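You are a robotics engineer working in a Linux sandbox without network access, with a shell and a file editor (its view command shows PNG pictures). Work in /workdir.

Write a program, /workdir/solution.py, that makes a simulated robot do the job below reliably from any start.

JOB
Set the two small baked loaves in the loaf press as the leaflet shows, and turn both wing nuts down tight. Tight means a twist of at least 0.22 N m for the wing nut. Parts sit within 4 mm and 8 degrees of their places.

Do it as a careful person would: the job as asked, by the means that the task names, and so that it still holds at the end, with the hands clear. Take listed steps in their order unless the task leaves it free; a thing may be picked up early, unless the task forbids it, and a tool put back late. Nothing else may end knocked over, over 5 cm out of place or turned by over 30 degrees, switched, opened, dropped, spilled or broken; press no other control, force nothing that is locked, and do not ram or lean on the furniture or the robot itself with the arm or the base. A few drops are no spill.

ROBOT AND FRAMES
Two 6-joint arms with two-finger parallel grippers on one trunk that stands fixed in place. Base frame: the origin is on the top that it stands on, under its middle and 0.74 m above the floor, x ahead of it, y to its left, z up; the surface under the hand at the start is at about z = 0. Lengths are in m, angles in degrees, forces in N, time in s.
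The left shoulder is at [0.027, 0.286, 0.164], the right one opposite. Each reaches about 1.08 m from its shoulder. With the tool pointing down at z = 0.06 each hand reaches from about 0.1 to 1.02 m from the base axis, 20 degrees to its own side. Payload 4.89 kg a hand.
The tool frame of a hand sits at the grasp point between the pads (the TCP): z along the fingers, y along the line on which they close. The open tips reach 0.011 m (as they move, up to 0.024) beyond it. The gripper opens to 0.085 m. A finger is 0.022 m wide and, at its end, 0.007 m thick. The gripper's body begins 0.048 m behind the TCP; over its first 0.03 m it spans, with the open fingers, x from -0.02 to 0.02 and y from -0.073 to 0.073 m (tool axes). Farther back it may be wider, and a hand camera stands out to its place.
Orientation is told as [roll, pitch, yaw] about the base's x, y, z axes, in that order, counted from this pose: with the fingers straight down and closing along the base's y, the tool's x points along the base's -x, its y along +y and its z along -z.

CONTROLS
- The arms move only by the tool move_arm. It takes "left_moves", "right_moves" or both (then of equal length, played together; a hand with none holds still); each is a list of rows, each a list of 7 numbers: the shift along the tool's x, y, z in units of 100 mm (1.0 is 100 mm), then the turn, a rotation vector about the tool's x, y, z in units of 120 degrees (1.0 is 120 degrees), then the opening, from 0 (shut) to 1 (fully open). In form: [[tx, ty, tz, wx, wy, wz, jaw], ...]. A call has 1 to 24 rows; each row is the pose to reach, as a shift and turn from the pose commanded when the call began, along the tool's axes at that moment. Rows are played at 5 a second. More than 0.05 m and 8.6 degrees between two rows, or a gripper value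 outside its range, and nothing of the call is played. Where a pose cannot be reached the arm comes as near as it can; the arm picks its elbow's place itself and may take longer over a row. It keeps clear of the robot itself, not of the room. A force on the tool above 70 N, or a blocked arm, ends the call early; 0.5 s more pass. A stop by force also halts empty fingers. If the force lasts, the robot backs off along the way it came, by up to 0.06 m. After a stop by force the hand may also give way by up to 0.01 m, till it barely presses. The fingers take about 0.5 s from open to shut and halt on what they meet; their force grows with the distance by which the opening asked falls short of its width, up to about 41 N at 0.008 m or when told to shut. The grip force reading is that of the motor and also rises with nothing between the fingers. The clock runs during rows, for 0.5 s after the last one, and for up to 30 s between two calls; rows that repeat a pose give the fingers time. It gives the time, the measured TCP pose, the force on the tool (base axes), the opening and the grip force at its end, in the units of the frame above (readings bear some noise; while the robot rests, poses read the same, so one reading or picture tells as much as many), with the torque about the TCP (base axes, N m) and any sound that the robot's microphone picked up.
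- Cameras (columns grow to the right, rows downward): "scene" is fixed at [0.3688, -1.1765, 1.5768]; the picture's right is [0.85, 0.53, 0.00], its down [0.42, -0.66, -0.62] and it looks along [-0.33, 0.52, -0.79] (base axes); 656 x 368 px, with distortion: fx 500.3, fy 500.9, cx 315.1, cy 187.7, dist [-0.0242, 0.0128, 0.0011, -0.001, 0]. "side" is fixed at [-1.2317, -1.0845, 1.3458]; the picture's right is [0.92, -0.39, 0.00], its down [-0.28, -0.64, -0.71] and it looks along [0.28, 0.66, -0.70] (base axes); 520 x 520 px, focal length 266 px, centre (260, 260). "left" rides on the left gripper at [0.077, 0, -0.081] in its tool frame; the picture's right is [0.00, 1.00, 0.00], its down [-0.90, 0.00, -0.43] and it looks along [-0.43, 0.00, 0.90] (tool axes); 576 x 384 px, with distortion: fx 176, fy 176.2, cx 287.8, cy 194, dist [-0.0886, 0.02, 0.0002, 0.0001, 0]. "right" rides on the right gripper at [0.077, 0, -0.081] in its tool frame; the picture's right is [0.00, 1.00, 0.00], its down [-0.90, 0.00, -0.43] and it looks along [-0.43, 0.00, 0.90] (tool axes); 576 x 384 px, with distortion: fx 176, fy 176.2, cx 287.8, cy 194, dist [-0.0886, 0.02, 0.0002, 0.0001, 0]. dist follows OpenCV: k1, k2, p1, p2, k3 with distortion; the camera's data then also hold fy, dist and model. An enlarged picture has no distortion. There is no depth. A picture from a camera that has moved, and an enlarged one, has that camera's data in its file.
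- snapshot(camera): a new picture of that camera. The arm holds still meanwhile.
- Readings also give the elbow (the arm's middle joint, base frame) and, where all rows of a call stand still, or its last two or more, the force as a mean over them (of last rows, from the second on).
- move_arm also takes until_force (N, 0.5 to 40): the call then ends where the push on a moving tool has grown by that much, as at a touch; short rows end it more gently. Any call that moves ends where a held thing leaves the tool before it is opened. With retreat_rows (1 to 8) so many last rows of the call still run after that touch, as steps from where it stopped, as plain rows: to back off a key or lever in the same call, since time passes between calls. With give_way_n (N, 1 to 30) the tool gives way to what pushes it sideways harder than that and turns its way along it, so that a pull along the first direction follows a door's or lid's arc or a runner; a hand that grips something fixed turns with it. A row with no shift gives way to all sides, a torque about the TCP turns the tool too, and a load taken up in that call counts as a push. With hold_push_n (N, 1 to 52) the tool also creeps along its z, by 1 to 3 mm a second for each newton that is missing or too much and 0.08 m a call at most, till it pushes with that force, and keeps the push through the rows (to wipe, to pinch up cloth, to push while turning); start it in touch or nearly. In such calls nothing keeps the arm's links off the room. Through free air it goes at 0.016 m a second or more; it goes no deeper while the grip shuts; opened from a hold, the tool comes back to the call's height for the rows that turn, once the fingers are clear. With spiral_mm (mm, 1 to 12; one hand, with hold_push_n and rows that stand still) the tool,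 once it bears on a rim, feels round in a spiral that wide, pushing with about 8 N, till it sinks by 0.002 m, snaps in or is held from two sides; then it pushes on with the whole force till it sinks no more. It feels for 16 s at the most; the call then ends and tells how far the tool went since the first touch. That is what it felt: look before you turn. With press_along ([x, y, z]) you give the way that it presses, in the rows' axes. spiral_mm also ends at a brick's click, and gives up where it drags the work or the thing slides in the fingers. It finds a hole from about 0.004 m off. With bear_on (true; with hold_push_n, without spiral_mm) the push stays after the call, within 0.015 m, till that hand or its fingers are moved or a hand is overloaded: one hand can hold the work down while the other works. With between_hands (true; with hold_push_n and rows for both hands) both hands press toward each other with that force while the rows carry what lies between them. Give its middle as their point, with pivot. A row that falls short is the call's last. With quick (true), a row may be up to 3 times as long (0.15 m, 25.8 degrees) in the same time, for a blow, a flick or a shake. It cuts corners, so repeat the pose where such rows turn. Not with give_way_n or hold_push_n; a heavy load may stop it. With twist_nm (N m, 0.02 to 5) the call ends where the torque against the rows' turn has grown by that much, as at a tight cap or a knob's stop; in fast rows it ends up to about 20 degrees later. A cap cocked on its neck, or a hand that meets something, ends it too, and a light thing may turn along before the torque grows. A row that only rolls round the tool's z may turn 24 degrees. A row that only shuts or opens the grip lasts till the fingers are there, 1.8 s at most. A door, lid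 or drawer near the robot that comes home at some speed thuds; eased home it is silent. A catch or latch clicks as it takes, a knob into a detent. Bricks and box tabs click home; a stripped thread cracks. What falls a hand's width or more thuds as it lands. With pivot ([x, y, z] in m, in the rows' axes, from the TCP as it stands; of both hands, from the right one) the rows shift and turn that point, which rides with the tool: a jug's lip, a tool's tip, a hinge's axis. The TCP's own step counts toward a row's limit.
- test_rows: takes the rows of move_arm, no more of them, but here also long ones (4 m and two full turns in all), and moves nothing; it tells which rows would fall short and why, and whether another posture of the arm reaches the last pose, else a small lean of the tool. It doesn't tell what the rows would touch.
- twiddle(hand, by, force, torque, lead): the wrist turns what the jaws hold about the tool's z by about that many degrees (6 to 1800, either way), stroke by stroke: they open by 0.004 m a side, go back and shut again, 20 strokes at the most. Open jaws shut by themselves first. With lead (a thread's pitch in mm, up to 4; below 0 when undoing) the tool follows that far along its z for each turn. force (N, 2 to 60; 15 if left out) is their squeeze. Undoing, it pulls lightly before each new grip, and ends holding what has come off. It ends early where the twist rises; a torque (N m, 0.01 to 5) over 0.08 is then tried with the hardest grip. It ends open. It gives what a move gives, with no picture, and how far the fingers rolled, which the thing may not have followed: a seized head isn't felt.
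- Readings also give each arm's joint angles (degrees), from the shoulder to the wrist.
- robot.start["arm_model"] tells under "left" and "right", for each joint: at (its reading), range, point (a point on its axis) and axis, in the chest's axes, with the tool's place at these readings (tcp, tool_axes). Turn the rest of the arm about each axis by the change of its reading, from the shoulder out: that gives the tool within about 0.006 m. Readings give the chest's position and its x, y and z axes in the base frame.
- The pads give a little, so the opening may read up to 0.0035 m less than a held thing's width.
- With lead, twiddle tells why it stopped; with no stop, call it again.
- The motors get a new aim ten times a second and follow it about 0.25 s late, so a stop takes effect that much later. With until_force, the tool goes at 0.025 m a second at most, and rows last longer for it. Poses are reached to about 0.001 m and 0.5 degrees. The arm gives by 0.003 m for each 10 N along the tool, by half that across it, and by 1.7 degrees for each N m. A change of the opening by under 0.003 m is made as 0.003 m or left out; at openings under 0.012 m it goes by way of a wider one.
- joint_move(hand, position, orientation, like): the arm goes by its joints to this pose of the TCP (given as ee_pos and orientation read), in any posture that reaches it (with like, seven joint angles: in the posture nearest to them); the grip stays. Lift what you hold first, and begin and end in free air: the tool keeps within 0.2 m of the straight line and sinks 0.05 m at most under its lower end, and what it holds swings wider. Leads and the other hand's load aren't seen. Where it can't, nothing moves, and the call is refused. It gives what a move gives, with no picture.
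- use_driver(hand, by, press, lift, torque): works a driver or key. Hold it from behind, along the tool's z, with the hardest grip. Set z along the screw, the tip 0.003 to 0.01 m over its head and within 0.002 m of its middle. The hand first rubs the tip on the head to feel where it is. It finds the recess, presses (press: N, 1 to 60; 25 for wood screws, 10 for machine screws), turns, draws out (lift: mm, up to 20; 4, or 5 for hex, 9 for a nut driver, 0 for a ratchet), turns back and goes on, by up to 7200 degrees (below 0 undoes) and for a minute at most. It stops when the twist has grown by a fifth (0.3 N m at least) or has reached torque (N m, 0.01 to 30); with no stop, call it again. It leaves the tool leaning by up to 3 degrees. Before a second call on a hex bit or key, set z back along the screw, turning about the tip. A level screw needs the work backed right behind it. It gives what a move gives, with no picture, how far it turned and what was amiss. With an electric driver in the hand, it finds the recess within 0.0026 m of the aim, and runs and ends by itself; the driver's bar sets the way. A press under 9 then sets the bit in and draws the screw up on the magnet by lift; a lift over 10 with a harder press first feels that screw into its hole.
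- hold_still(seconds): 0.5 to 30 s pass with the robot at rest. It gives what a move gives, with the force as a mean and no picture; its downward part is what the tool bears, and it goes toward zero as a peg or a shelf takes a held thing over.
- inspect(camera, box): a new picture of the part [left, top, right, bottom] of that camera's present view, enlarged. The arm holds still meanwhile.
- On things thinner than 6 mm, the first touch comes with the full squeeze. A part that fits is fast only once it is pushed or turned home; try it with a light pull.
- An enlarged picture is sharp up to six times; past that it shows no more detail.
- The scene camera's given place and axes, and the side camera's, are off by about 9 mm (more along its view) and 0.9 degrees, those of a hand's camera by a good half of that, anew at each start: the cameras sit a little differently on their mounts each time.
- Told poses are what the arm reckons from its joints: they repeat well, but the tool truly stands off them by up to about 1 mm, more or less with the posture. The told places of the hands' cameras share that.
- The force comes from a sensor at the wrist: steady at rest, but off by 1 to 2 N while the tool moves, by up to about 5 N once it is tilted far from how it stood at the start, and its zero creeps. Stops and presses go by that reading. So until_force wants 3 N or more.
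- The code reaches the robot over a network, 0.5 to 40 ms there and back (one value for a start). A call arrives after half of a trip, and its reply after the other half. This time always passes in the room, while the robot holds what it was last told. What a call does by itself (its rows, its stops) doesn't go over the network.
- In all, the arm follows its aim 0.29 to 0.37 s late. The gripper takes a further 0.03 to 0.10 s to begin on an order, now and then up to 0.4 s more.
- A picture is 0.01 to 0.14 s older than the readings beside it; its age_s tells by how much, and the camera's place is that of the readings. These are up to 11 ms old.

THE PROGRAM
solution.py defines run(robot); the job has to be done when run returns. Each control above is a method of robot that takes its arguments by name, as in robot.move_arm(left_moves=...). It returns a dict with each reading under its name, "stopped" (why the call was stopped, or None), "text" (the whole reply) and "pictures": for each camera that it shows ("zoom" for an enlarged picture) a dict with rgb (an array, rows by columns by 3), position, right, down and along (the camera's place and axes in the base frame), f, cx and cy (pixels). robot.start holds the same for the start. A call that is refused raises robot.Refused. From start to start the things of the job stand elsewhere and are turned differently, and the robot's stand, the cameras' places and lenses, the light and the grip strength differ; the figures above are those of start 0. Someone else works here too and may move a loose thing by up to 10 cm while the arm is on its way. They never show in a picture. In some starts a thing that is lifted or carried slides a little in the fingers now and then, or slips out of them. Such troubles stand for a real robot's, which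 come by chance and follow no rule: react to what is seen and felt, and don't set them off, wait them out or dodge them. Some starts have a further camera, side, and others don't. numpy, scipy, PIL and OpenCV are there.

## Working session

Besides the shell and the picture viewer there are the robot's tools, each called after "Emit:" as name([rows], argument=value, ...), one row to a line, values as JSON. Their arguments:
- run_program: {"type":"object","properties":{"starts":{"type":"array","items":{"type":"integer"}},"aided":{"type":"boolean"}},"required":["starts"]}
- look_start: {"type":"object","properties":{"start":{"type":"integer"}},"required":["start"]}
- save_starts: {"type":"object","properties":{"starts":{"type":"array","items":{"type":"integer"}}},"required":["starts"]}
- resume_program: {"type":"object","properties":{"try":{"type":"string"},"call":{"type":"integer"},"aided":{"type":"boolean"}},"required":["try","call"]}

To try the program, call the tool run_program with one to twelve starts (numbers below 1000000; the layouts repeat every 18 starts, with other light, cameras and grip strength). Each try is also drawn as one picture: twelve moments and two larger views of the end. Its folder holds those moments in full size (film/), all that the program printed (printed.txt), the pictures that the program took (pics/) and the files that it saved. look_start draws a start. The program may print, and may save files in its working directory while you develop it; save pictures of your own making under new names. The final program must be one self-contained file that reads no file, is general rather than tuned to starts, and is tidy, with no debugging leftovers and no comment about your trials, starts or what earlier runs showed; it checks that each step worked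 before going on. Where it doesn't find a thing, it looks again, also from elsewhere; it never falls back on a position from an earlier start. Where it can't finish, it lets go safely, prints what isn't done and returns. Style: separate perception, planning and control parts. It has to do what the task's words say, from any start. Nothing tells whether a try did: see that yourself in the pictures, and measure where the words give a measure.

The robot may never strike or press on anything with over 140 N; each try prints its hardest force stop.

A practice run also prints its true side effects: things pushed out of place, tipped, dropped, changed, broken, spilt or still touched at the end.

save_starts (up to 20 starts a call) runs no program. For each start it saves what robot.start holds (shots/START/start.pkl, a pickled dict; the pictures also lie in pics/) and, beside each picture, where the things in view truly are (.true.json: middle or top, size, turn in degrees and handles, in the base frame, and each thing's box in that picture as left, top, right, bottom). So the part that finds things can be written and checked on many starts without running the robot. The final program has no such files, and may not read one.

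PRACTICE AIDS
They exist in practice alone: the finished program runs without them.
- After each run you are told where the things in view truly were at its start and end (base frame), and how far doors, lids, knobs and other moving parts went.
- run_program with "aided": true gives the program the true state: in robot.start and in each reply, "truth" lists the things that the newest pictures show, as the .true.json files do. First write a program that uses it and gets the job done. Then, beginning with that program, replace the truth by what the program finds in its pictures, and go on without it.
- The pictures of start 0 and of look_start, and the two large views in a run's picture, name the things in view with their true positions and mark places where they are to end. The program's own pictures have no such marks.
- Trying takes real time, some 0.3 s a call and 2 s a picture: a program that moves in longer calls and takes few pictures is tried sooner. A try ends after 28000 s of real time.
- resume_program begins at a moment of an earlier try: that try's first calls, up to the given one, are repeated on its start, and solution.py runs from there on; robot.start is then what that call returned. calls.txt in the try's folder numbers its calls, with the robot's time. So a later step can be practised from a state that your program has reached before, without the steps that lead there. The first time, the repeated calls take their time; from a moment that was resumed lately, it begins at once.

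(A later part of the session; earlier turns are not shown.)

```bash
cd /workdir && cat src/l_grips.py src/v_handler.py
```

```text
# ======================================================================================
# Planning: how each part is held, and where it belongs
# ======================================================================================

def finger_reach(gap):
    """How far the finger tips stand beyond the TCP at an opening."""
    return np.sqrt(0.0575 ** 2 - (gap / 2 - 0.0057) ** 2) - 0.033


@dataclass
class Grip:
    tool: np.ndarray  # the pose of the tool in the part's frame
    width: float      # the opening while it holds the part
    cost: float = 0.0
    give: float = 0.0     # how far a soft part is then squeezed
    fallen: float = None  # for a grip whose finger tips graze the floor: the tilt of the part that it suits
    least_squeeze: float = -np.inf  # the grip force without which it does not bear the part
    rough: bool = False   # whether the part may turn in the jaws as they shut

    def opening(self, spare):
        """The opening at which the fingers clear the part by so much."""
        return min(self.width + self.give + spare, FULL_OPENING)

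    @property
    def awkwardness(self):
        return self.cost + angle(self.tool[:3, 2], -EZ) / 20

    @property
    def lowest(self):
        """The height of the shut finger tips' lowest corner in the part's frame."""
        reach = finger_reach(self.width)
        corners = [(x, y * self.width, reach) for x in (-11 * MM, 11 * MM) for y in (-0.5, 0.5)]
        return transform(self.tool, corners)[:, 2].min()


def grips(width, height, inset, leans, across=(90,), along=0, aside=0, cost=0.0, give=0):
    """Grips whose finger tips reach an inset past a point of the part, with the camera on either side.

    The jaws close at the angles `across` to the part's length, and the tool leans about that line.
    """
    tips = shift(z=inset * MM - finger_reach(width * MM))
    point = shift(along * MM, aside * MM, height * MM)
    return [Grip(point @ turn(EZ, way - 90) @ turn(EY, lean) @ DOWN @ turn(EZ, side) @ tips,
                 width * MM, cost + 0.3 * (side > 0 and lean > 0), give * MM)
            for way in across for lean in leans for side in (0, 180)]


def grazing_grips(tilt, height, lean, cost):
    """Tip-to-tip grips of a fallen wing nut, which reach down to the floor because a wing's tip lies on it.

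    The nut is widest at the given height over the floor; that place comes near the fingers' lowest corners.
    """
    tip = turn(EX, tilt)
    corner = transform(tip, 16.8 * MM * EZ) - MM * np.array([0, max(11 - lean / 2.4, 4.5), height])
    level = shift(*corner) @ turn(EX, lean) @ shift(y=11 * MM) @ turn(EX, -lean)
    return [replace(grip, tool=inverse(tip) @ level @ grip.tool, fallen=tilt)
            for grip in grips(42, 0, 0, [lean], across=(0,), cost=cost)]


def endwise_grips(tilt):
    """Rough grips of a fallen wing nut across its wings, for getting it out of a narrow place."""
    tip = turn(EX, tilt)
    points = transform(tip, NUT.skin)
    middle = shift(0, (points[:, 1].min() + points[:, 1].max()) / 2, points[:, 2].min())
    return [replace(grip, tool=inverse(tip) @ middle @ grip.tool, fallen=tilt)
            for grip in grips(17, 2.5, 0, [0, 25], cost=8.0)]


def pinches(kind, T):
    """Rough grips from all round a part as it lies, for getting it out of a tight place."""
    points, centre = transform(T, kind.surface), transform(T, kind.centre)
    for yaw, lean, aside in itertools.product(range(0, 360, 15), range(-60, 61, 20), range(-12, 13, 4)):
        frame = shift(*centre) @ turn(EZ, yaw) @ turn(EY, lean) @ DOWN @ shift(x=aside * MM)
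        local = transform(inverse(frame), points)
        x, y, z = np.abs(local[:, 0]), local[:, 1], local[:, 2]
        to_floor = (points[:, 2].min() + MM + 11 * MM * abs(frame[2, 0]) - frame[2, 3]) / frame[2, 2]
        depth = min(to_floor, 10 * MM, z[x < 13 * MM].min() + 25 * MM)
        swept, held = y[(x < 13 * MM) & (z < depth + 2 * MM)], local[(x < 9 * MM) & (z < depth - MM)]
        if len(held) == 0 or np.ptp(held[:, 1]) < 8 * MM or np.ptp(swept) > FULL_OPENING - 6 * MM:
            continue
        left, right = (held[side * held[:, 1] > (side * held[:, 1]).max() - MM, ::2] for side in (-1, 1))
        skew = np.linalg.norm(left[:, None] - right, axis=-1).min() / np.ptp(held[:, 1])
        tool = frame @ shift(y=(swept.min() + swept.max()) / 2, z=depth - finger_reach(np.ptp(swept)))
        cost = 8 + 4 * skew + abs(aside) / 8 + abs(lean) / 60 - depth / (5 * MM) + np.ptp(swept) / (40 * MM)
        yield Grip(inverse(T) @ tool, np.ptp(swept), cost, rough=True)


GRIPS = {
    "base": [replace(grip, least_squeeze=28) for grip in grips(66, 20, 1.7, [0])],
    "mould": (grips(58, 43, 10, [0, 15, 30]) + grips(58, 43, 10, [0, 15, 30], along=20, cost=0.6)
              + grips(58, 36, 8, [45, 55], along=27, cost=3.0)                      # standing on its end
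              + grips(58, 18, 8, [125, 135], along=27, cost=3.0)                    # upside down
              + grips(2.5, 38, 0, [45], across=(0,), along=44.5, aside=10, cost=3.0)  # on its side: by an end wall
              + grips(2.5, 38, 0, [45], across=(0,), along=-44.5, aside=10, cost=3.0)),
    "loaf": (grips(73, 33, 8, [0, 30, 36, 42, 50], across=(0,), give=9)
             + grips(41, 33, 8, [0, 15, 30], cost=4.0, give=7)
             + grips(41, 30, 8, [45], along=25, cost=4.0, give=7)),                   # standing on its end
    "plate": (grips(16, 22, 8, [0, 20, 35]) + grips(16, 22, 8, [0, 20, 35], across=(0, 30, 60, 120, 150), cost=0.3)
              + grips(83, 4, 0, [80, 90, 100], across=(0,), cost=4.0)                 # on its knob: by its edges
              + grips(49, 4, 5, [95, 105, 115, 165], along=18, cost=3.0)),
    "spacer": (grips(32, 20, 8, [0, 15, 30, 45, 60, 75, 90])
               + [replace(grip, tool=shift(z=15 * MM) @ turn(EX, 90) @ grip.tool)     # lying: by its ends
                  for grip in grips(30, 0, 6, [0], cost=3.0)]),
    "bar": (grips(32, 8, 5, [0], along=-20)[:1] + grips(32, 8, 5, [0, 15, 30], cost=1.0)
            + grips(32, 8, 5, [0], along=45, cost=2.0) + grips(32, 8, 5, [0], along=-45, cost=2.0)),
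    "washer": grips(24, 2, 4.5, [0]) + grips(24, 2, 1.7, [0], cost=1.0) + grips(24, 2, 3.5, [15], cost=1.0),
    "wing nut": (grips(42, 16.8, 10.8, [0], across=(0,)) + grips(42, 16.8, 8, [20, 35], across=(0,))
                 + grazing_grips(90, 8.5, 0, 0.0) + grazing_grips(90, 8.5, 12, 3.0)
                 + grazing_grips(124, 4.2, 20, 0.0) + grazing_grips(124, 4.2, 34, 1.5)
                 + endwise_grips(90) + endwise_grips(124)),
}
POST_GRIPS = grips(15, 88, 12, [0, 25, -25, -45], along=STUD_X)
SCREWING_GRIP = GRIPS["wing nut"][0]           # by the tips of the wings
FORK_GRIP = grips(21, 16.8, 6.7, [0])[0]       # loosely astride the wings, which then bear on the fingers' edges


@dataclass(eq=False)
class Seat:
    """The place of a part on the part that carries it. Heights count up from that place."""
    kind: Kind
    host: Thing
    offset: np.ndarray
    entry: float                    # the height at which the part first meets its guide
    release: float = 0.0            # the height at which it is let go
    finger_floor: float = -np.inf   # the height below which the finger tips find no room
    firm: bool = True               # whether it may be pressed into place
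    hidden: bool = False            # whether the held part hides it from the hand's camera
    shallow: bool = False           # whether only touch can tell a part that is in it from one that sits on its rim
    any_turn: bool = False          # whether the part's turn about its own z is of no matter
    ways: np.ndarray = None         # its allowed poses there, if not the upright ones
    thing: Thing = None             # the part that has been put there

    @property
    def pose(self):
        return self.offset if self.host is None else self.host.pose @ self.offset

    @property
    def variants(self):
        """All the poses, in the seat's frame, in which the part is rightly placed."""
        if self.ways is not None:
            return self.ways
        if self.any_turn and not self.kind.is_round:
            return np.array([turn(EZ, yaw) for yaw in range(0, 360, 15)])
        return self.kind.symmetries

    @property
    def slack(self):
        """How far above the height of its release a part may be stopped, and still count as in."""
        return min(self.entry / 2, 3.5 * MM) if self.firm else 1.5 * MM

    def nearest(self, T):
        """The pose of a part that sits rightly in the seat, turned as little as may be from a pose."""
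        if self.any_turn:
            return unspun(self.pose, T)
        upright = [right for right in self.pose @ self.kind.symmetries if right[2, 2] > 0]
        return min(upright, key=lambda right: turn_between(right, T))

    def holds(self, T):
        """Whether a part with this pose sits in the seat."""
        return any(distance(T, right) < 3 * MM and turn_between(T, right) < 10 for right in self.pose @ self.variants)

    def book(self, thing):
        self.thing, thing.seat, thing.placed = thing, self, True

    def release_height(self, grip):
        return max(self.release, self.finger_floor - grip.lowest)

    def tool(self, variant, grip, height):
        """The pose of a tool that holds the part at a height over the seat."""
        return self.pose @ shift(z=height) @ variant @ grip.tool


def mould_seat(base, side):
    return Seat(MOULD, base, shift(side * SEAT_X * MM, 0, SEAT_Z * MM), entry=4 * MM, hidden=True, shallow=True)


def loaf_seat(mould):
    return Seat(LOAF, mould, shift(z=4 * MM), entry=50 * MM, finger_floor=52 * MM, firm=False)


def plate_seat(mould):
    return Seat(PLATE, mould, shift(z=44 * MM), entry=10 * MM, release=1.5 * MM, firm=False, shallow=True)


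def spacer_seat(plate):
    return Seat(SPACER, plate, shift(z=8 * MM), entry=21 * MM, release=2.5 * MM, firm=False, any_turn=True)


def bar_seat(base):
    return Seat(BAR, base, shift(z=SHOULDER_Z * MM), entry=(STUD_TOP_Z - SHOULDER_Z) * MM)


def washer_seat(base, side):
    return Seat(WASHER, base, shift(side * STUD_X * MM, 0, 114 * MM), entry=(STUD_TOP_Z - 114) * MM,
                finger_floor=1.5 * MM, any_turn=True)


def nut_seat(base, side):
    """Where a wing nut rests on the first thread of a stud, before it is turned."""
    return Seat(NUT, base, shift(side * STUD_X * MM, 0, 125 * MM), entry=(STUD_TOP_Z - 125) * MM,
                release=1.5 * MM, any_turn=True)


# ======================================================================================
# Control: taking parts up and putting them in place
# ======================================================================================

def around(kind, T, border):
    """Corners of a box that holds a part and a border round it."""
    low, high = kind.shape.corners.min(0) - border, kind.shape.corners.max(0) + border
    return transform(T, np.array(list(itertools.product(*zip(low, high)))))


class Handler:
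    """Takes parts up and sets them into their seats, one at a time."""
    # Where a blocked part is tried, along the camera's sight and across it; distances along it are seen less well.
    PROBES = 1.2 * MM * np.array(sorted(itertools.product(range(-3, 4), range(-2, 3)),
                                        key=lambda cell: np.hypot(cell[0], 1.5 * cell[1])))
    PROBES_PER_PASS = (5, 19)
    # How far the part that carries a seat may be off its record: aside and up in millimetres, and in its yaw.
    HOST_SPREADS = {BASE.name: (0.6, 0.15, 0.1), MOULD.name: (1.2, 0.15, 0.5), PLATE.name: (0.7, 0.7, 0.5)}
    # Where a part that has slid in the fingers is looked for, in millimetres along the tool's x and z.
    SLIDES = ((0, 0), (0, 5), (0, 10), (5, 2), (-5, 2))

    def __init__(self, mover, surveyor, planner):
        self.mover, self.surveyor, self.planner = mover, surveyor, planner
        self.arms, self.scene = mover.arms, planner.scene
        self.hand = None  # the one that worked last

    def lose(self, thing, why):
        self.scene.lose(thing)
        raise Setback(f"a {thing.kind.name} {why}")

    def refit(self, thing, earlier=()):
        """Takes a close look at a resting part and corrects its pose."""
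        view = self.surveyor.look(self.hand, around(thing.kind, thing.pose, 10 * MM))
        hold = thing.resting_belief()
        fit = self.scene.fitted(thing, [view], levelled(thing.pose), 4 * MM, hold)
        if fit.score < thing.kind.least_score:
            self.scene.refute(thing)
            raise Setback(f"a {thing.kind.name} is not where it was")
        thing.pose = self.scene.fitted(thing, [view, *earlier], fit.pose, 1.5 * MM, hold).pose if earlier else fit.pose
        return view

    def pick(self, transfer):
        """Takes a part up a little, and returns the weight that the hand then bears."""
        hand, thing, grip, stance = transfer.hand, transfer.thing, transfer.grip, transfer.pick
        self.hand, thing.pose = hand, thing.pose @ stance.variant

        def tool(height=0.0):
            return moved(self.planner.as_gripped(thing.kind, thing.pose, grip) @ grip.tool, height * stance.up)

        self.mover.park(other(hand))
        self.arms.opening[hand] = stance.opening
        self.mover.travel(hand, stance.above)
        above = self.refit(thing)
        if distance(tool(), stance.tool) > 5 * MM or turn_between(tool(), stance.tool) > 8:
            raise Setback(f"a {thing.kind.name} lies otherwise than was planned for")
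        self.arms.go(hand, tool(Planner.PICK_RISE - 0.01))
        if self.mover.feel(hand, tool(1.5 * MM), 6, 5 * MM) and distance(self.arms.aim[hand], tool()) > 4.5 * MM:
            raise Setback(f"the fingers met something on the way to a {thing.kind.name}")
        self.arms.settle(hand)
        self.refit(thing, [above])
        unloaded = self.arms.force(hand)
        self._shut(grip, tool(0.0 if grip.fallen is None else -MM))
        if self.arms.squeeze(hand) < grip.least_squeeze:
            raise Setback(f"the grip is too weak to lift a {thing.kind.name}")
        self.mover.load = Load(hand, thing, inverse(tool()) @ thing.pose, grip, transfer)
        self._check_hold()
        self.mover.slide(hand, Planner.FIRST_LIFT * stance.up, 0.01)
        self._check_hold()
        return (unloaded - self.arms.force(hand))[2]

    def drag(self, drag):
        """Raises one end of the base and sets it down at the end of a trail, where it has to be seen anew."""
        hand, tools = drag.hand, drag.tools
        try:
            if self.pick(drag) < 4:
                raise Setback("the end of the base has not come up")
            if not self.arms.play(hand, straight(self.arms.aim[hand], tools[0], 0.01) + list(tools[1:])):
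                drag.thing.pose = drag.trail[-1]
                self.mover.feel(hand, moved(drag.trail[-1] @ drag.grip.tool, -2 * MM * EZ), 7, 3 * MM)
        finally:
            self.mover.load = None
            self.scene.lose(drag.thing)
            self.arms.set_jaws(hand, drag.pick.opening)
        self.mover.slide(hand, Planner.PICK_RISE * EZ, 0.015)
        self.arms.settle(hand)

    def _shut(self, grip, tool):
        """Closes on a soft part just enough to hold it, and on anything else at first gently and then hard."""
        hand = self.hand
        self.arms.go(hand, tool @ shift(z=finger_reach(grip.width) - finger_reach(grip.width + grip.give)))
        if grip.give:
            self.arms.opening[hand] = grip.width
            self.arms.play(hand, [tool] * 3)
        else:
            for opening in (grip.width + 2 * MM, grip.width - 3 * MM, 0.0):
                self.arms.set_jaws(hand, opening)

    def _look_at_load(self):
        load = self.mover.load
        return self.surveyor.look(load.hand, around(load.thing.kind, load.thing.pose, 8 * MM))

    def _check_hold(self):
        """Makes sure that the jaws are still on the part, and moves its record along with the hand."""
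        load = self.mover.load
        thing = load.thing
        thing.pose = self.arms.pose(load.hand) @ load.in_hand
        if load.grip.give:
            held = top_likeness(thing.kind, thing.pose, self._look_at_load()) > 0.35
        elif load.grip.rough:
            held = self.arms.gap(load.hand) > 2 * MM
        elif load.grip.width < 6 * MM:
            held = self._measure_hold(self._look_at_load())
        else:
            held = abs(self.arms.gap(load.hand) - load.grip.width + MM) < 4.5 * MM
        if not held:
            self.mover.load = None
            self.lose(thing, "is not between the fingers")

    def _measure_hold(self, view):
        """Corrects the held part's pose in the hand, also if it has slid or swung. Tells whether it is seen there."""
        load, tool = self.mover.load, view.tool
        thing, guess = load.thing, tool @ load.in_hand
        ahead = unit(np.cross(tool[:3, 1], EZ))
        axes = pose(np.c_[ahead, tool[:3, 1], np.cross(ahead, tool[:3, 1])])
        play = FIXED if thing.kind in (BASE, BAR, MOULD) else 1.5  # the pads keep a part with flat sides square
        steady, swung = (FIXED, 0.1, play), (play, 8, play)
        fit = self.scene.fitted(thing, [view], guess, 2.5 * MM, belief([1.5 * MM, 0.4 * MM, 0.5 * MM], steady, axes))
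        for turns, (x, z) in itertools.product((steady, swung), self.SLIDES):
            loose = belief([5 * MM, 0.4 * MM, 5 * MM], turns, axes)
            slid = self.scene.fitted(thing, [view], moved(guess, tool[:3, :3] @ [x * MM, 0, z * MM]), 5 * MM, loose)
            if slid.score > fit.score + (0.2 if slid.pose[2, 3] > guess[2, 3] + 1.5 * MM else 0.06):
                fit = slid
        if fit.score > thing.kind.least_score:
            thing.pose, load.in_hand = fit.pose, inverse(tool) @ fit.pose
        return fit.score > thing.kind.least_score

    def measure_base(self, correct=True):
        """Makes sure in a wide view that the base is still there, and corrects its pose."""
        base = self.scene.base
        view = self.surveyor.look(self.hand, around(BASE, base.pose, 10 * MM), tiles=2)
        hold = belief([1.5 * MM, 1.5 * MM, 0.15 * MM], [FIXED, FIXED, 0.5])
        fit = self.scene.fitted(base, [view], levelled(base.pose), 3 * MM, hold)
        if fit.score < BASE.least_score:
            self.lose(base, "is not where it was")
        if correct:
            self.scene.record(base, fit.pose)

    def measure_host(self, seat, view):
        """Corrects the pose of the part that carries a seat, if a close view shows enough of it."""
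        host = seat.host
        aside, up, yaw = self.HOST_SPREADS[host.kind.name]
        hold = belief([aside * MM, aside * MM, up * MM], [FIXED, FIXED, yaw])
        guess = host.seat.nearest(host.pose) if host.kind is MOULD else host.pose  # the ridges leave it little play
        fit = self.scene.fitted(host, [view], guess, 2.5 * MM, hold)
        if fit.score > host.kind.least_score:
            self.scene.record(host, fit.pose)

    def preview(self, transfer):
        """Measures a seat with the empty hand, from where the hand will stand with the part."""
        hand, seat = transfer.hand, transfer.seat
        self.mover.park(other(hand))
        self.hand, self.arms.opening[hand] = hand, transfer.grip.opening(Planner.RELEASE_SPARE)
        self.mover.travel(hand, transfer.place.above)
        self.measure_base()
        self.measure_host(seat, self.surveyor.look(hand, around(seat.kind, seat.pose, 12 * MM)))

    def _sight(self, seat, planned):
        """Measures the held part and its seat in one view, and returns the grip as it truly is."""
        load = self.mover.load
        thing = load.thing
        points = np.vstack([around(thing.kind, seat.pose @ seat.variants[0], 12 * MM),
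                            around(thing.kind, thing.pose, 8 * MM)])
        view = self.surveyor.look(self.hand, points)
        if not (planned.give or self._measure_hold(view) or seat.host is None):
            raise Setback(f"a {thing.kind.name} is not seen to be held rightly")
        if seat.host is not None and not seat.hidden:
            self.measure_host(seat, view)
        in_hand = unspun(load.in_hand, inverse(planned.tool)) if seat.any_turn else load.in_hand
        return replace(planned, tool=inverse(in_hand))

    def place(self, seat, planned, stance):
        """Brings the held part over a seat, lowers it in and lets it go."""
        hand, thing = self.hand, self.mover.load.thing
        hover = seat.entry + (12 * MM if planned.give or planned.rough else 6 * MM)
        try:
            self.mover.travel(hand, stance.above)
        finally:
            self._check_hold()
        if seat.host is not None:
            self.measure_base(correct=not seat.hidden)
        grip = self._sight(seat, planned)
        for count in self.PROBES_PER_PASS:
            self._carry(seat.tool(stance.variant, grip, hover), settle=True)
            grip = self._sight(seat, planned)
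            self._carry(seat.tool(stance.variant, grip, hover))
            if self._insert(seat, seat.tool(stance.variant, grip, seat.release_height(grip)), self.PROBES[:count]):
                break
        else:
            raise Setback(f"a {seat.kind.name} does not go into its place")
        self.arms.set_jaws(hand, grip.opening(Planner.RELEASE_SPARE))
        self.mover.load = None
        sunk = min(0.0, (seat.pose @ stance.variant - thing.pose)[:3, 3] @ stance.up)
        thing.pose = thing.kind.landed(moved(thing.pose, sunk * stance.up))
        self.mover.slide(hand, stance.rise + 0.02 * stance.up, 0.015)
        self.arms.settle(hand)
        if planned.rough:
            self.scene.lose(thing)
        elif seat.host is not None and not self.finds_seated(seat, thing):
            self.lose(thing, "is not seen in its place")

    def _carry(self, tool, settle=False):
        self.arms.go(self.hand, tool, 0.01)
        if settle:
            self.arms.settle(self.hand)
        self._check_hold()

    def _insert(self, seat, release, probes):
        """Lowers the held part, feeling round for the way in if it is blocked. Tells whether it got in."""
        up = seat.pose[:3, 2]
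        ahead = unit(np.cross(release[:3, 1], up))

        def height():
            return (self.arms.pose(self.hand) - release)[:3, 3] @ up

        for aside in probes @ [ahead, np.cross(up, ahead)]:
            if aside.any():
                self._carry(moved(release, aside + (height() + 2.5 * MM) * up))
            self.mover.feel(self.hand, moved(release, aside - 1.5 * MM * seat.firm * up), 4, 2 * MM)
            self._check_hold()
            if seat.host is None or height() < seat.slack:
                return True
        return False

    def finds_seated(self, seat, thing):
        """Looks whether a part sits in a seat, and books it there if it does."""
        kind, seated = thing.kind, seat.nearest(thing.pose)
        view = self.surveyor.look(self.hand, around(kind, seated, 15 * MM))
        hold = belief([1.2 * MM, 1.2 * MM, 0.4 * MM], [FIXED, FIXED, 3])
        fit = self.scene.fitted(thing, [view], seated, 3 * MM, hold)
        if fit.score > kind.least_score and top_likeness(kind, fit.pose, view) > 0.4:
            self.scene.record(thing, fit.pose)
            seat.book(thing)
        return thing.placed

    def look_into(self, seat, thing):
        """Goes to see, from one side and then from another, whether a lost part has ended in a seat."""
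        place, yaw = seat.pose[:3, 3] + seat.entry * EZ, heading(seat.pose[:3, 1] * np.sign(seat.pose[0, 1]))
        self.hand = HANDS[bool(place[1] < 0)]
        for swerve, lean in ((0, 10), (np.copysign(60, -place[1]), 25)):
            if not thing.placed and self.surveyor.stand_over(self.hand, place, yaw + swerve, lean, 0.17):
                self.measure_base()
                self.finds_seated(seat, thing)
        return thing.placed

    def unload(self):
        """Tries once more to bring the held part to the seat that it was taken for, or else puts it down."""
        load = self.mover.load
        self.hand, transfer, load.transfer = load.hand, load.transfer, None
        self.mover.park(other(load.hand))
        grip = replace(load.grip, tool=inverse(load.in_hand))
        seats = [transfer.seat] if transfer and transfer.seat.host is not None else []
        reach = self.mover.router.reach(load.hand, [load.thing])
        for seat in itertools.chain(seats, self.planner.dumps(load.thing)):
            stance = self.planner.leaving(reach, seat, grip)
            if stance and self.mover.way(load.hand, stance.above, [stance.tool]):
                return self.place(seat, grip, stance)
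        self._let_down()

    def _let_down(self):
        """Lowers the held part straight down until it meets something, and leaves it there."""
        load = self.mover.load
        height = transform(load.thing.pose, load.thing.kind.skin)[:, 2].min()
        self.mover.feel(load.hand, moved(self.arms.aim[load.hand], -height * EZ), 4, 5 * MM)
        self._check_hold()
        self.arms.set_jaws(load.hand, load.grip.opening(Planner.RELEASE_SPARE))
        self.mover.load = None
        self.lose(load.thing, "had to be put down where it was")

    def withdraw(self):
        """Frees the working hand after a setback."""
        hand = self.hand
        if hand is None:
            return
        if self.mover.load is None and self.arms.opening[hand] < self.arms.gap(hand) + MM:
            self.arms.set_jaws(hand, self.arms.gap(hand) + 0.012)
        if self.arms.aim[hand][2, 3] < 0.25:
            self.mover.slide(hand, 0.045 * EZ)
        self.arms.settle(hand)
        if self.mover.load:
            self._check_hold()
```

```bash
cd /workdir && cat src/u_surveyor.py src/f_scene.py; cat /tmp/t1.py; echo ------; cat /tmp/t2.py; echo -----; cat dev/stuck.py; echo ----; cat dev/fe.py
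```

```text
# ======================================================================================
# Control: looking round
# ======================================================================================

def vantage(camera, point, yaw, lean, length):
    """The tool pose that sets a hand's camera at a distance from a point."""
    axes = turn(EZ, yaw) @ turn(EY, lean) @ DOWN
    return moved(axes, point - transform(axes, camera.mount[:3, 3] + length * EZ))


class Surveyor:
    """Moves the hand cameras about to calibrate them and to find things."""
    OVERLOOKS = {"left": ((0.46, 0.23), (0.26, 0.29)), "right": ((0.46, -0.18), (0.26, -0.25))}
    HALVES = {"left": (-0.04, 0.54), "right": (-0.5, 0.1)}
    SIDES = {"left": 1, "right": -1}
    CALIBRATION_SIGHTS = ((90, 10), (20, 30), (-20, -25), (-90, 25))  # yaw and lean
    SEARCH_SIGHTS, CLOSE_SIGHTS = ((-90, 10), (0, -12)), ((90, 24), (0, -26), (-90, 24))
    SWEEP = [np.array([x, y, 0.02]) for x in (0.18, 0.39, 0.6) for y in (-0.48, -0.24, 0.0, 0.24, 0.48)]
    GOOD_CALIBRATION = 0.5
    HEIGHTS = (0.4, 0.36, 0.43)

    def __init__(self, mover, cameras, scene):
        self.mover, self.cameras, self.scene = mover, cameras, scene
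        self.heights = itertools.cycle(self.HEIGHTS)
        self.calibrated = False
        self.missed = set()  # the parts that have been searched for everywhere in vain

    def look(self, hand, points, tiles=1):
        view = self.cameras[hand].look_at(points, tiles)
        if self.scene.leaflet is not None:
            view.add_screen(LEAFLET_SHAPE, self.scene.leaflet)
        return view

    def _look_past_load(self, hand, points):
        view, load = self.look(hand, points, tiles=2), self.mover.load
        if load and load.hand == hand:
            view.add_screen(load.thing.kind.shape, view.tool @ load.in_hand)
        return view

    def overlook(self):
        """For each hand, views of its half of the table, from another height than the last time."""
        views, height = {}, next(self.heights)
        for hand, spots in self.OVERLOOKS.items():
            corners = np.array([(x, y, 0.02) for x in Scene.REGION[:2] for y in self.HALVES[hand]])
            views[hand] = []
            for x, y in spots:
                self.mover.travel(hand, shift(x, y, height) @ turn(EZ, -90 * self.SIDES[hand]) @ DOWN)
                views[hand].append(self._look_past_load(hand, corners))
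            self.mover.park(hand)
        return views

    def survey(self):
        """Finds the board, calibrates both cameras on the bar, and then finds all the parts."""
        self.scene.leaflet = None
        by_hand = self.overlook()
        views = by_hand["left"] + by_hand["right"]
        for hand in HANDS:
            self.cameras[hand].green = board_hue(by_hand[hand])
            for view in by_hand[hand]:
                view.green = self.cameras[hand].green
        self._find_furniture(views)
        bar = find_bar(views, self.scene.board, Scene.REGION)
        if bar is None:
            raise Setback("the bar is not in sight")
        for hand in HANDS:
            self._calibrate(hand, bar, by_hand[hand])
        self._find_furniture(views)
        for view in views:
            view.add_screen(LEAFLET_SHAPE, self.scene.leaflet)
        self._find_lost(self.scene.things, views, Scene.REGION)
        washers = [washer for washer in self.scene.of_kind(WASHER) if not washer.lost]
        self.scene.pegs = [PEG_SOLID.at(shift(*washer.middle[:2])) for washer in washers]
        self.calibrated = True

    def _find_furniture(self, views):
        board = find_board(views, Scene.REGION)
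        if board is None:
            raise Setback("the board is not in sight")
        self.scene.board, self.scene.wall = board, board @ WALL_BEHIND_BOARD
        self.scene.leaflet = find_leaflet(views, board)

    def _find_lost(self, things, views, region):
        """Finds the given lost parts in the views, and also the loose ones that have gone from their places."""
        scene, held = self.scene, self.mover.load and self.mover.load.thing
        loose = [thing for thing in scene.things if thing is not held and (thing is scene.base or not thing.placed)]
        gone = [thing for thing in loose if not thing.lost and Finder(thing.kind, views, region, scene).misses(thing)]
        for thing in gone:
            scene.lose(thing)
        for kind in KINDS:
            wanted = [thing for thing in loose if thing.kind is kind and thing.lost and thing in [*things, *gone]]
            for T in Finder(kind, views, region, scene).find(len(wanted)):
                nearest = min((thing for thing in wanted if thing.lost),
                              key=lambda thing: thing.pose is not None and distance(thing.pose, T))
                scene.record(nearest, T)

    def _calibrate(self, hand, bar, overlooks):
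        camera, middle = self.cameras[hand], transform(bar, BAR.middle)
        around = transform(bar, block(310, 90, 0, 14))
        views = [self.look(hand, around) for _ in self._stations(hand, middle, self.CALIBRATION_SIGHTS, 0.26)]
        if len(views) < 3:
            raise Setback("there is no room to look at the bar")
        hold, best = belief([0.01, 0.01, 0.1 * MM], [0.05, 0.05, 3]), (None, 0.0)
        for offset in [0 * EX] + [7 * MM * sign * axis for axis in (EX, EY, EZ) for sign in (-1, 1)]:
            guess = moved(camera.told_mount, offset)
            found = calibrated_mount(camera.told_mount, guess, views + overlooks, BAR.shape, bar, hold)
            best = max(best, found, key=lambda entry: entry[1])
        if best[1] < self.GOOD_CALIBRATION:
            raise Setback(f"the {hand} camera's views do not agree")
        camera.mount = best[0]
        for view in overlooks:
            view.remount(camera.mount)

    def stand_over(self, hand, point, yaw, lean, length):
        """Brings a camera as near to a wanted vantage as the room allows. Tells whether there is room at all."""
        self.mover.park(other(hand))
        reach = self.mover.router.reach(hand, floor=self.scene.unknown_height())
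        inward = unit(np.array([0.36, 0.15 * self.SIDES[hand], point[2]]) - point)
        yieldings = itertools.product((0, 0.06, 0.12, 0.2), (0, 30, -30, 180), (1, 0.6, 0), (0, 0.02, 0.04, 0.07))
        for pull, swerve, share, extra in yieldings:
            T = vantage(self.cameras[hand], point + pull * inward, yaw + swerve, share * lean, length + extra)
            if reach.check(T[None], self.mover.arms.opening[hand])[1][0] > 8 * MM and self.mover.way(hand, T):
                self.mover.travel(hand, T)
                return True
        return False

    def _stations(self, hand, point, sights, length):
        """Takes a camera to each of the sights of a point for which there is room."""
        return (yaw for yaw, lean in sights if self.stand_over(hand, point, self.SIDES[hand] * yaw, lean, length))

    def _look_round(self, place, reach, sights, length):
        """Views of the region round a place, and that region."""
        hand, region = HANDS[bool(place[1] < self.scene.board[1, 3])], square(place, reach)
        corners = np.array([(x, y, z) for x in region[:2] for y in region[2:] for z in (0, place[2] + 0.02)])
        return [self._look_past_load(hand, corners) for _ in self._stations(hand, place, sights, length)], region

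    def _search_round(self, thing, place):
        place, reach = place * [1, 1, 0] + 0.02 * EZ, 0.12 + thing.kind.radius
        views, region = self._look_round(place, reach, self.SEARCH_SIGHTS, 0.33)
        if views:
            self._find_lost([thing], views, region)

    def _examine(self, thing):
        """Finds a part anew in close views from all round it, which show better how it lies."""
        radius = thing.kind.radius
        views, region = self._look_round(thing.middle, radius + 0.03, self.CLOSE_SIGHTS, 0.17 + 0.6 * radius)
        if len(views) > 1:
            self.scene.lose(thing)
            self._find_lost([thing], views, region)
            if thing.lost:
                self.scene.refute(thing)

    def search(self, thing):
        """Looks for a lost part: round where it was last seen, then over the whole table, and then place by place."""
        last = transform(self.scene.board, 0 * EZ) if thing.pose is None else thing.middle
        places = sorted(self.SWEEP, key=lambda place: np.linalg.norm(place - last))
        for place in [last] * (thing.pose is not None) + [None] + places:
            if place is None:
                self.refresh()
            else:
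                self._search_round(thing, place)
            if not thing.lost:
                self._examine(thing)
            if not thing.lost:
                return
        failure = Unfinished if thing in self.missed else Setback
        self.missed.add(thing)
        raise failure(f"a {thing.kind.name} is not to be found")

    def refresh(self):
        """Looks over the whole table for the board and all the loose parts."""
        for hand in HANDS:
            self.mover.park(hand)
        views = sum(self.overlook().values(), [])
        board = find_board(views, Scene.REGION)
        known = self.scene.board
        if board is not None and (distance(board, known) > 5 * MM or turn_between(board, known) > 1.5):
            self.scene.move_board(board)
        self._find_lost(self.scene.things, views, Scene.REGION)


# ======================================================================================
# Perception: the record of the work place
# ======================================================================================

class Scene:
    """What is known of the work place: the robot's stand, the wall, the board, the leaflet and the parts."""
    REGION = (0.05, 0.64, -0.5, 0.54)
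    SURROUNDINGS = [drum_solid(100, 0, 1200),              # the robot's mast
                    box_solid(2000, 800, 0, 200, y=1050)]  # the counter to the left, with its things
    LOOSE_HEIGHT, PRESS_HEIGHT, LEAFLET_HEIGHT = 0.075, 0.17, 0.28

    def __init__(self, feet, hands):
        self.fixtures = self.SURROUNDINGS + [drum_solid(165, 0, 55).at(shift(*foot[:2])) for foot in feet]
        # Until the board has been seen, the wall may stand right behind the hands.
        self.wall = shift(x=max(0.63, *(place[0] + 0.08 for place in hands))) @ turn(EZ, -90)
        self.board = self.leaflet = None
        self.pegs = []  # those of the board, on which the washers lie
        self.things = [Thing(kind, lost=True) for kind in KINDS for _ in range(kind.count)]
        self.base = self.of_kind(BASE)[0]

    def of_kind(self, kind):
        return [thing for thing in self.things if thing.kind is kind]

    def known(self, without=()):
        return [thing for thing in self.things if not thing.lost and thing not in without]

    def unknown_height(self):
        """The height under which things may stand that are not where they are thought to be."""
        if self.leaflet is None:
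            return self.LEAFLET_HEIGHT
        return self.PRESS_HEIGHT if self.base.lost else self.LOOSE_HEIGHT

    def furniture(self):
        """The solids that have nothing to do with the job."""
        leaflets = [] if self.leaflet is None else [LEAFLET_SOLID.at(self.leaflet)]
        return self.fixtures + [WALL_SOLID.at(self.wall)] + leaflets

    def bodies(self, without=()):
        """The solids of the parts and of the pegs."""
        return self.pegs + [solid for thing in self.known(without) for solid in thing.solids()]

    def floor(self):
        """The table and the bare board."""
        return Ground([] if self.board is None else [BOARD_SOLID.at(self.board)])

    def heap(self, without=()):
        """The table with the board and all that lies on them."""
        return Ground(self.floor().solids + self.bodies(without))

    def solids(self, without=()):
        return self.furniture() + self.heap(without).solids

    def fitted(self, thing, views, guess, reach, hold):
        """A fit of a part's pose that leaves out the edges which other parts hide."""
        for view in views:
            view.blockers = [(near.kind.walls or near.kind.shape, near.pose) for near in self.known([thing])
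                             if distance(near.pose, guess) < near.kind.radius + thing.kind.radius + 0.1]
        fit = fit_shape(thing.kind.shape, guess, views, reach, hold)
        if thing.kind.is_round:
            fit.pose = unspun(fit.pose, guess)
        return fit

    def move_board(self, T):
        self.pegs, self.board = [peg.at(T @ inverse(self.board)) for peg in self.pegs], T

    def refute(self, thing):
        """Notes that a close look has not shown a part in the pose on record."""
        thing.refuted += (thing.pose,)
        self.lose(thing)

    def lose(self, thing):
        """Marks a part as one to be searched for. What has been placed on the base is lost along with it."""
        for other_thing in self.things:
            other_thing.lost |= other_thing is thing or (thing is self.base and other_thing.placed)

    def record(self, thing, T):
        """Notes where a part has been found. What has been placed on the base has moved along with it."""
        if thing is self.base and thing.pose is not None:
            T = min(T @ BASE.symmetries, key=lambda variant: turn_between(variant, thing.pose))
            for rider in self.things:
                if rider.placed and rider is not thing:
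                    rider.pose, rider.lost = T @ inverse(thing.pose) @ rider.pose, False
        thing.pose, thing.lost = T, False
exec(open('/workdir/dev/stuck.py').read())
np.set_printoptions(precision=1,suppress=True)
job=state_at_find('037_start163',1064); S=job.scene; P=job.planner
nut=min(S.of_kind(NUT),key=lambda t:t.middle[2]); print(nut.middle*1e3,nut.pose[:3,:3].round(2).tolist())
job.arms.aim=dict(PARKED)
t0=time.time(); G=list(pinches(NUT,nut.pose)); print(len(G),time.time()-t0)
for tr in itertools.islice(P.extractions(nut),12):
    T=tr.pick.tool; print(tr.hand,round(tr.grip.cost,1),round(tr.pick.cost,1),round(tr.place.cost,1),'w',round(tr.grip.width*1e3),'z',T[:3,2].round(2).tolist(),'y',T[:3,1].round(2).tolist(),'tilt',round(angle(tr.place.tool[:3,2],-EZ)),round(angle(tr.outcome[:3,2],EZ)),job.mover.rehearses(tr) if 1 else '',round(time.time()-t0,1))
------
exec(open('/workdir/dev/stuck.py').read())
np.set_printoptions(precision=3,suppress=True)
job=state_at_find('039_start176',2021); A=job.arms; S=job.scene
print({h:(A.aim[h][:3,3],heading(A.aim[h][:3,1]),angle(A.aim[h][:3,2],-EZ)) for h in HANDS}, A.opening)
for t in S.things: print(t.kind.name,t.lost,t.placed,None if t.pose is None else t.middle)
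r=job.planner.router
print(np.round(r.angles('left',A.aim['left'])))
print(r.reach('left').check(A.aim['left'][None],A.opening['left']))
print(len(list(r.routes('left',A.aim,PARKED['left'],A.opening['left']))))
L=load('/workdir/runs/039_start176/log.pkl')
for e in L[2012:2026]: print(e['n'],e['name'],e['reply'].get('left_ee_pos'),e['reply'].get('left_joint angles'),e['reply'].get('stopped'),e['reply']['text'][:200] if e['name']=='test_rows' else '')
-----
"""state_at(run, n): the scene and the arms as they were at call n"""
import sys,pickle
exec(open('/workdir/dev/sv.py').read())
from logs import load,pic
KN={k.name:k for k in KINDS}
def state_at(run,n):
    L=load(f'/workdir/runs/{run}/log.pkl'); f=open(f'/workdir/runs/{run}/fits.pkl','rb'); F=None
    while True:
        try: x=pickle.load(f)
        except Exception: break
        if x['n']>n: break
        F=x
    r=FakeRobot(); r.start=dict(L[0]['reply']); r.start['pictures']={c:pic(L[0],c) for c in r.start['pictures']}
    r.test_rows=lambda **k:{'text':'every row is in reach'}; r.Refused=KeyboardInterrupt
    job=Job(r); S=job.scene; S.board,S.leaflet=F['board'],F['leaflet']
    for k,T,_ in F['things']: S.record([t for t in S.of_kind(KN[k]) if t.lost][0],T)
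    while 'left_ee_pos' not in L[n]['reply']: n-=1
    job.arms.reading=L[n]['reply']; job.arms.aim={h:job.arms.pose(h) for h in HANDS}; job.arms.opening={h:min(job.arms.gap(h),.085) for h in HANDS}
    return job
def state_at_find(run,n):
    """as state_at, with the parts as the last search up to call n had them"""
    job=state_at(run,n); f=open(f'/workdir/runs/{run}/finds.pkl','rb'); F=None
    while True:
        try: x=pickle.load(f)
        except Exception: break
        if x['n']>n: break
        F=x
    for t,(k,T,lost,placed,_) in zip(job.scene.things,F['things']): t.pose,t.lost,t.placed=T,T is None,placed
    job.scene.pegs=[Solid(p,PEG_SOLID.half,PEG_SOLID.radius) for p in F['pegs']]
    return job
----
"""fe.py [files or patterns]: replays the recorded finder calls and compares with the truth"""
exec(open('/workdir/dev/dv.py').read())
import pickle,time,os
NAMES={'base':'base','bar':'bar','mould':'mould','plate':'plate','loaf':'baked loaf','spacer':'spacer','washer':'washer','wing nut':'nut'}
KN={k.name:k for k in KINDS}
def records(path):
    f=open(path,'rb')
    while True:
        try: yield pickle.load(f)
        except Exception: return
def mkviews(r):
    out=[]
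    for d in r['views']:
        rgb=cv2.imdecode(np.frombuffer(d['png'],np.uint8),1); h,w=rgb.shape[:2]
        v=View(rgb,d['f'],d['centre'],d['tool'],inverse(d['tool'])@d['camera'],np.unpackbits(d['filled'])[:h*w].reshape(h,w).astype(bool)); v.green=d['green']
        for sd,T in d['screens']:
            sh=Shape(1); sh.__dict__.update(sd); v.add_screen(sh,T)
        out.append(v)
    return out
def mkscene(r):
    sc=Scene([np.array([0.06,0.42,0]),np.array([0.06,-0.42,0])],[EX*.6]); sc.board,sc.leaflet=r['board'],r['leaflet']; sc.wall=sc.board@WALL_BEHIND_BOARD
    sc.pegs=[Solid(F,PEG_SOLID.half,PEG_SOLID.radius) for F in r['pegs']]
    for t,(k,T,lost,placed,wanted) in zip(sc.things,r['things']): t.pose,t.lost,t.placed=T,lost,placed
    return sc,[t for t,e in zip(sc.things,r['things']) if e[4]]
def truth_of(r):
    tr={}
    for L in r['truths']:
        for t in L or ():
            for k,n in NAMES.items():
                if n in t['name'] and 'leaflet' not in t['name'] and not (k=='base' and 'base' not in t['name']):
                    tr[t['name'],tuple(np.round(t['centre'],2))]=(k,np.array(t['centre']),t['yaw'],t['tilt'])
    return tr
def report(sc,tr,things):
    bad=[]
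    for t in things:
        c=[v for v in tr.values() if v[0]==t.kind.name]
        if t.lost: 
            free=[v for v in c if not any(np.linalg.norm(o.middle-v[1])<0.008 for o in sc.known() if o.kind is t.kind)]
            bad.append(f"LOST {t.kind.name} true "+' '.join(f"{(v[1]*1e3).round()} t{v[3]}" for v in free)); continue
        if not c: continue
        v=min(c,key=lambda v:np.linalg.norm(t.middle-v[1])); e=(t.middle-v[1])*1e3
        tilt=angle(t.pose[:3,2],EZ); tt=v[3]
        if t.kind.flips: tilt,tt=min(tilt,180-tilt),min(tt,180-tt)
        if np.linalg.norm(e)>3.5 or abs(tilt-tt)>6: bad.append(f"OFF {t.kind.name} at {(t.middle*1e3).round()} e{e.round(1)} tilt {tilt:.0f}/{tt:.0f}")
    for a,b in itertools.combinations(sc.known(),2):
        if a.kind is b.kind and np.linalg.norm(a.middle-b.middle)<0.01: bad.append('TWIN '+a.kind.name)
    return bad
if __name__=='__main__' and 'fe.py' in sys.argv[0]:
    for pat in sys.argv[1:]:
        pat,_,only=pat.partition(':')
        for path in sorted(glob.glob(f'/workdir/data/*{pat}*.pkl')):
            for i,r in enumerate(records(path)):
                if only and not (only==r['who'] or only=='later' and r['who']!='survey' or str(i) in only.split(',')): continue
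                sc,want=mkscene(r); views=mkviews(r); t0=time.time(); su=Surveyor(type('M',(),dict(load=None)),None,sc); was=[t.lost for t in sc.things]; P=[t.pose for t in sc.things]
                names=','.join(t.kind.name for t in want) if len(want)<3 else 'all'
                if os.environ.get('LIST'): print(os.path.basename(path),i,r['who'],names,len(views),[k for k,T,lost,p,w in r['things'] if lost] if len(want)<3 else ''); continue
                su._find_lost(want,views,r['region'])
                print(os.path.basename(path)[:-4],i,r['who'],names,f'{time.time()-t0:.0f}s',report(sc,truth_of(r),list(dict.fromkeys(want))),['GONE '+t.kind.name+'?'*t.lost for t,w,p in zip(sc.things,was,P) if not w and (t.lost or t.pose is not p) and not t.placed] or '',flush=True)
```

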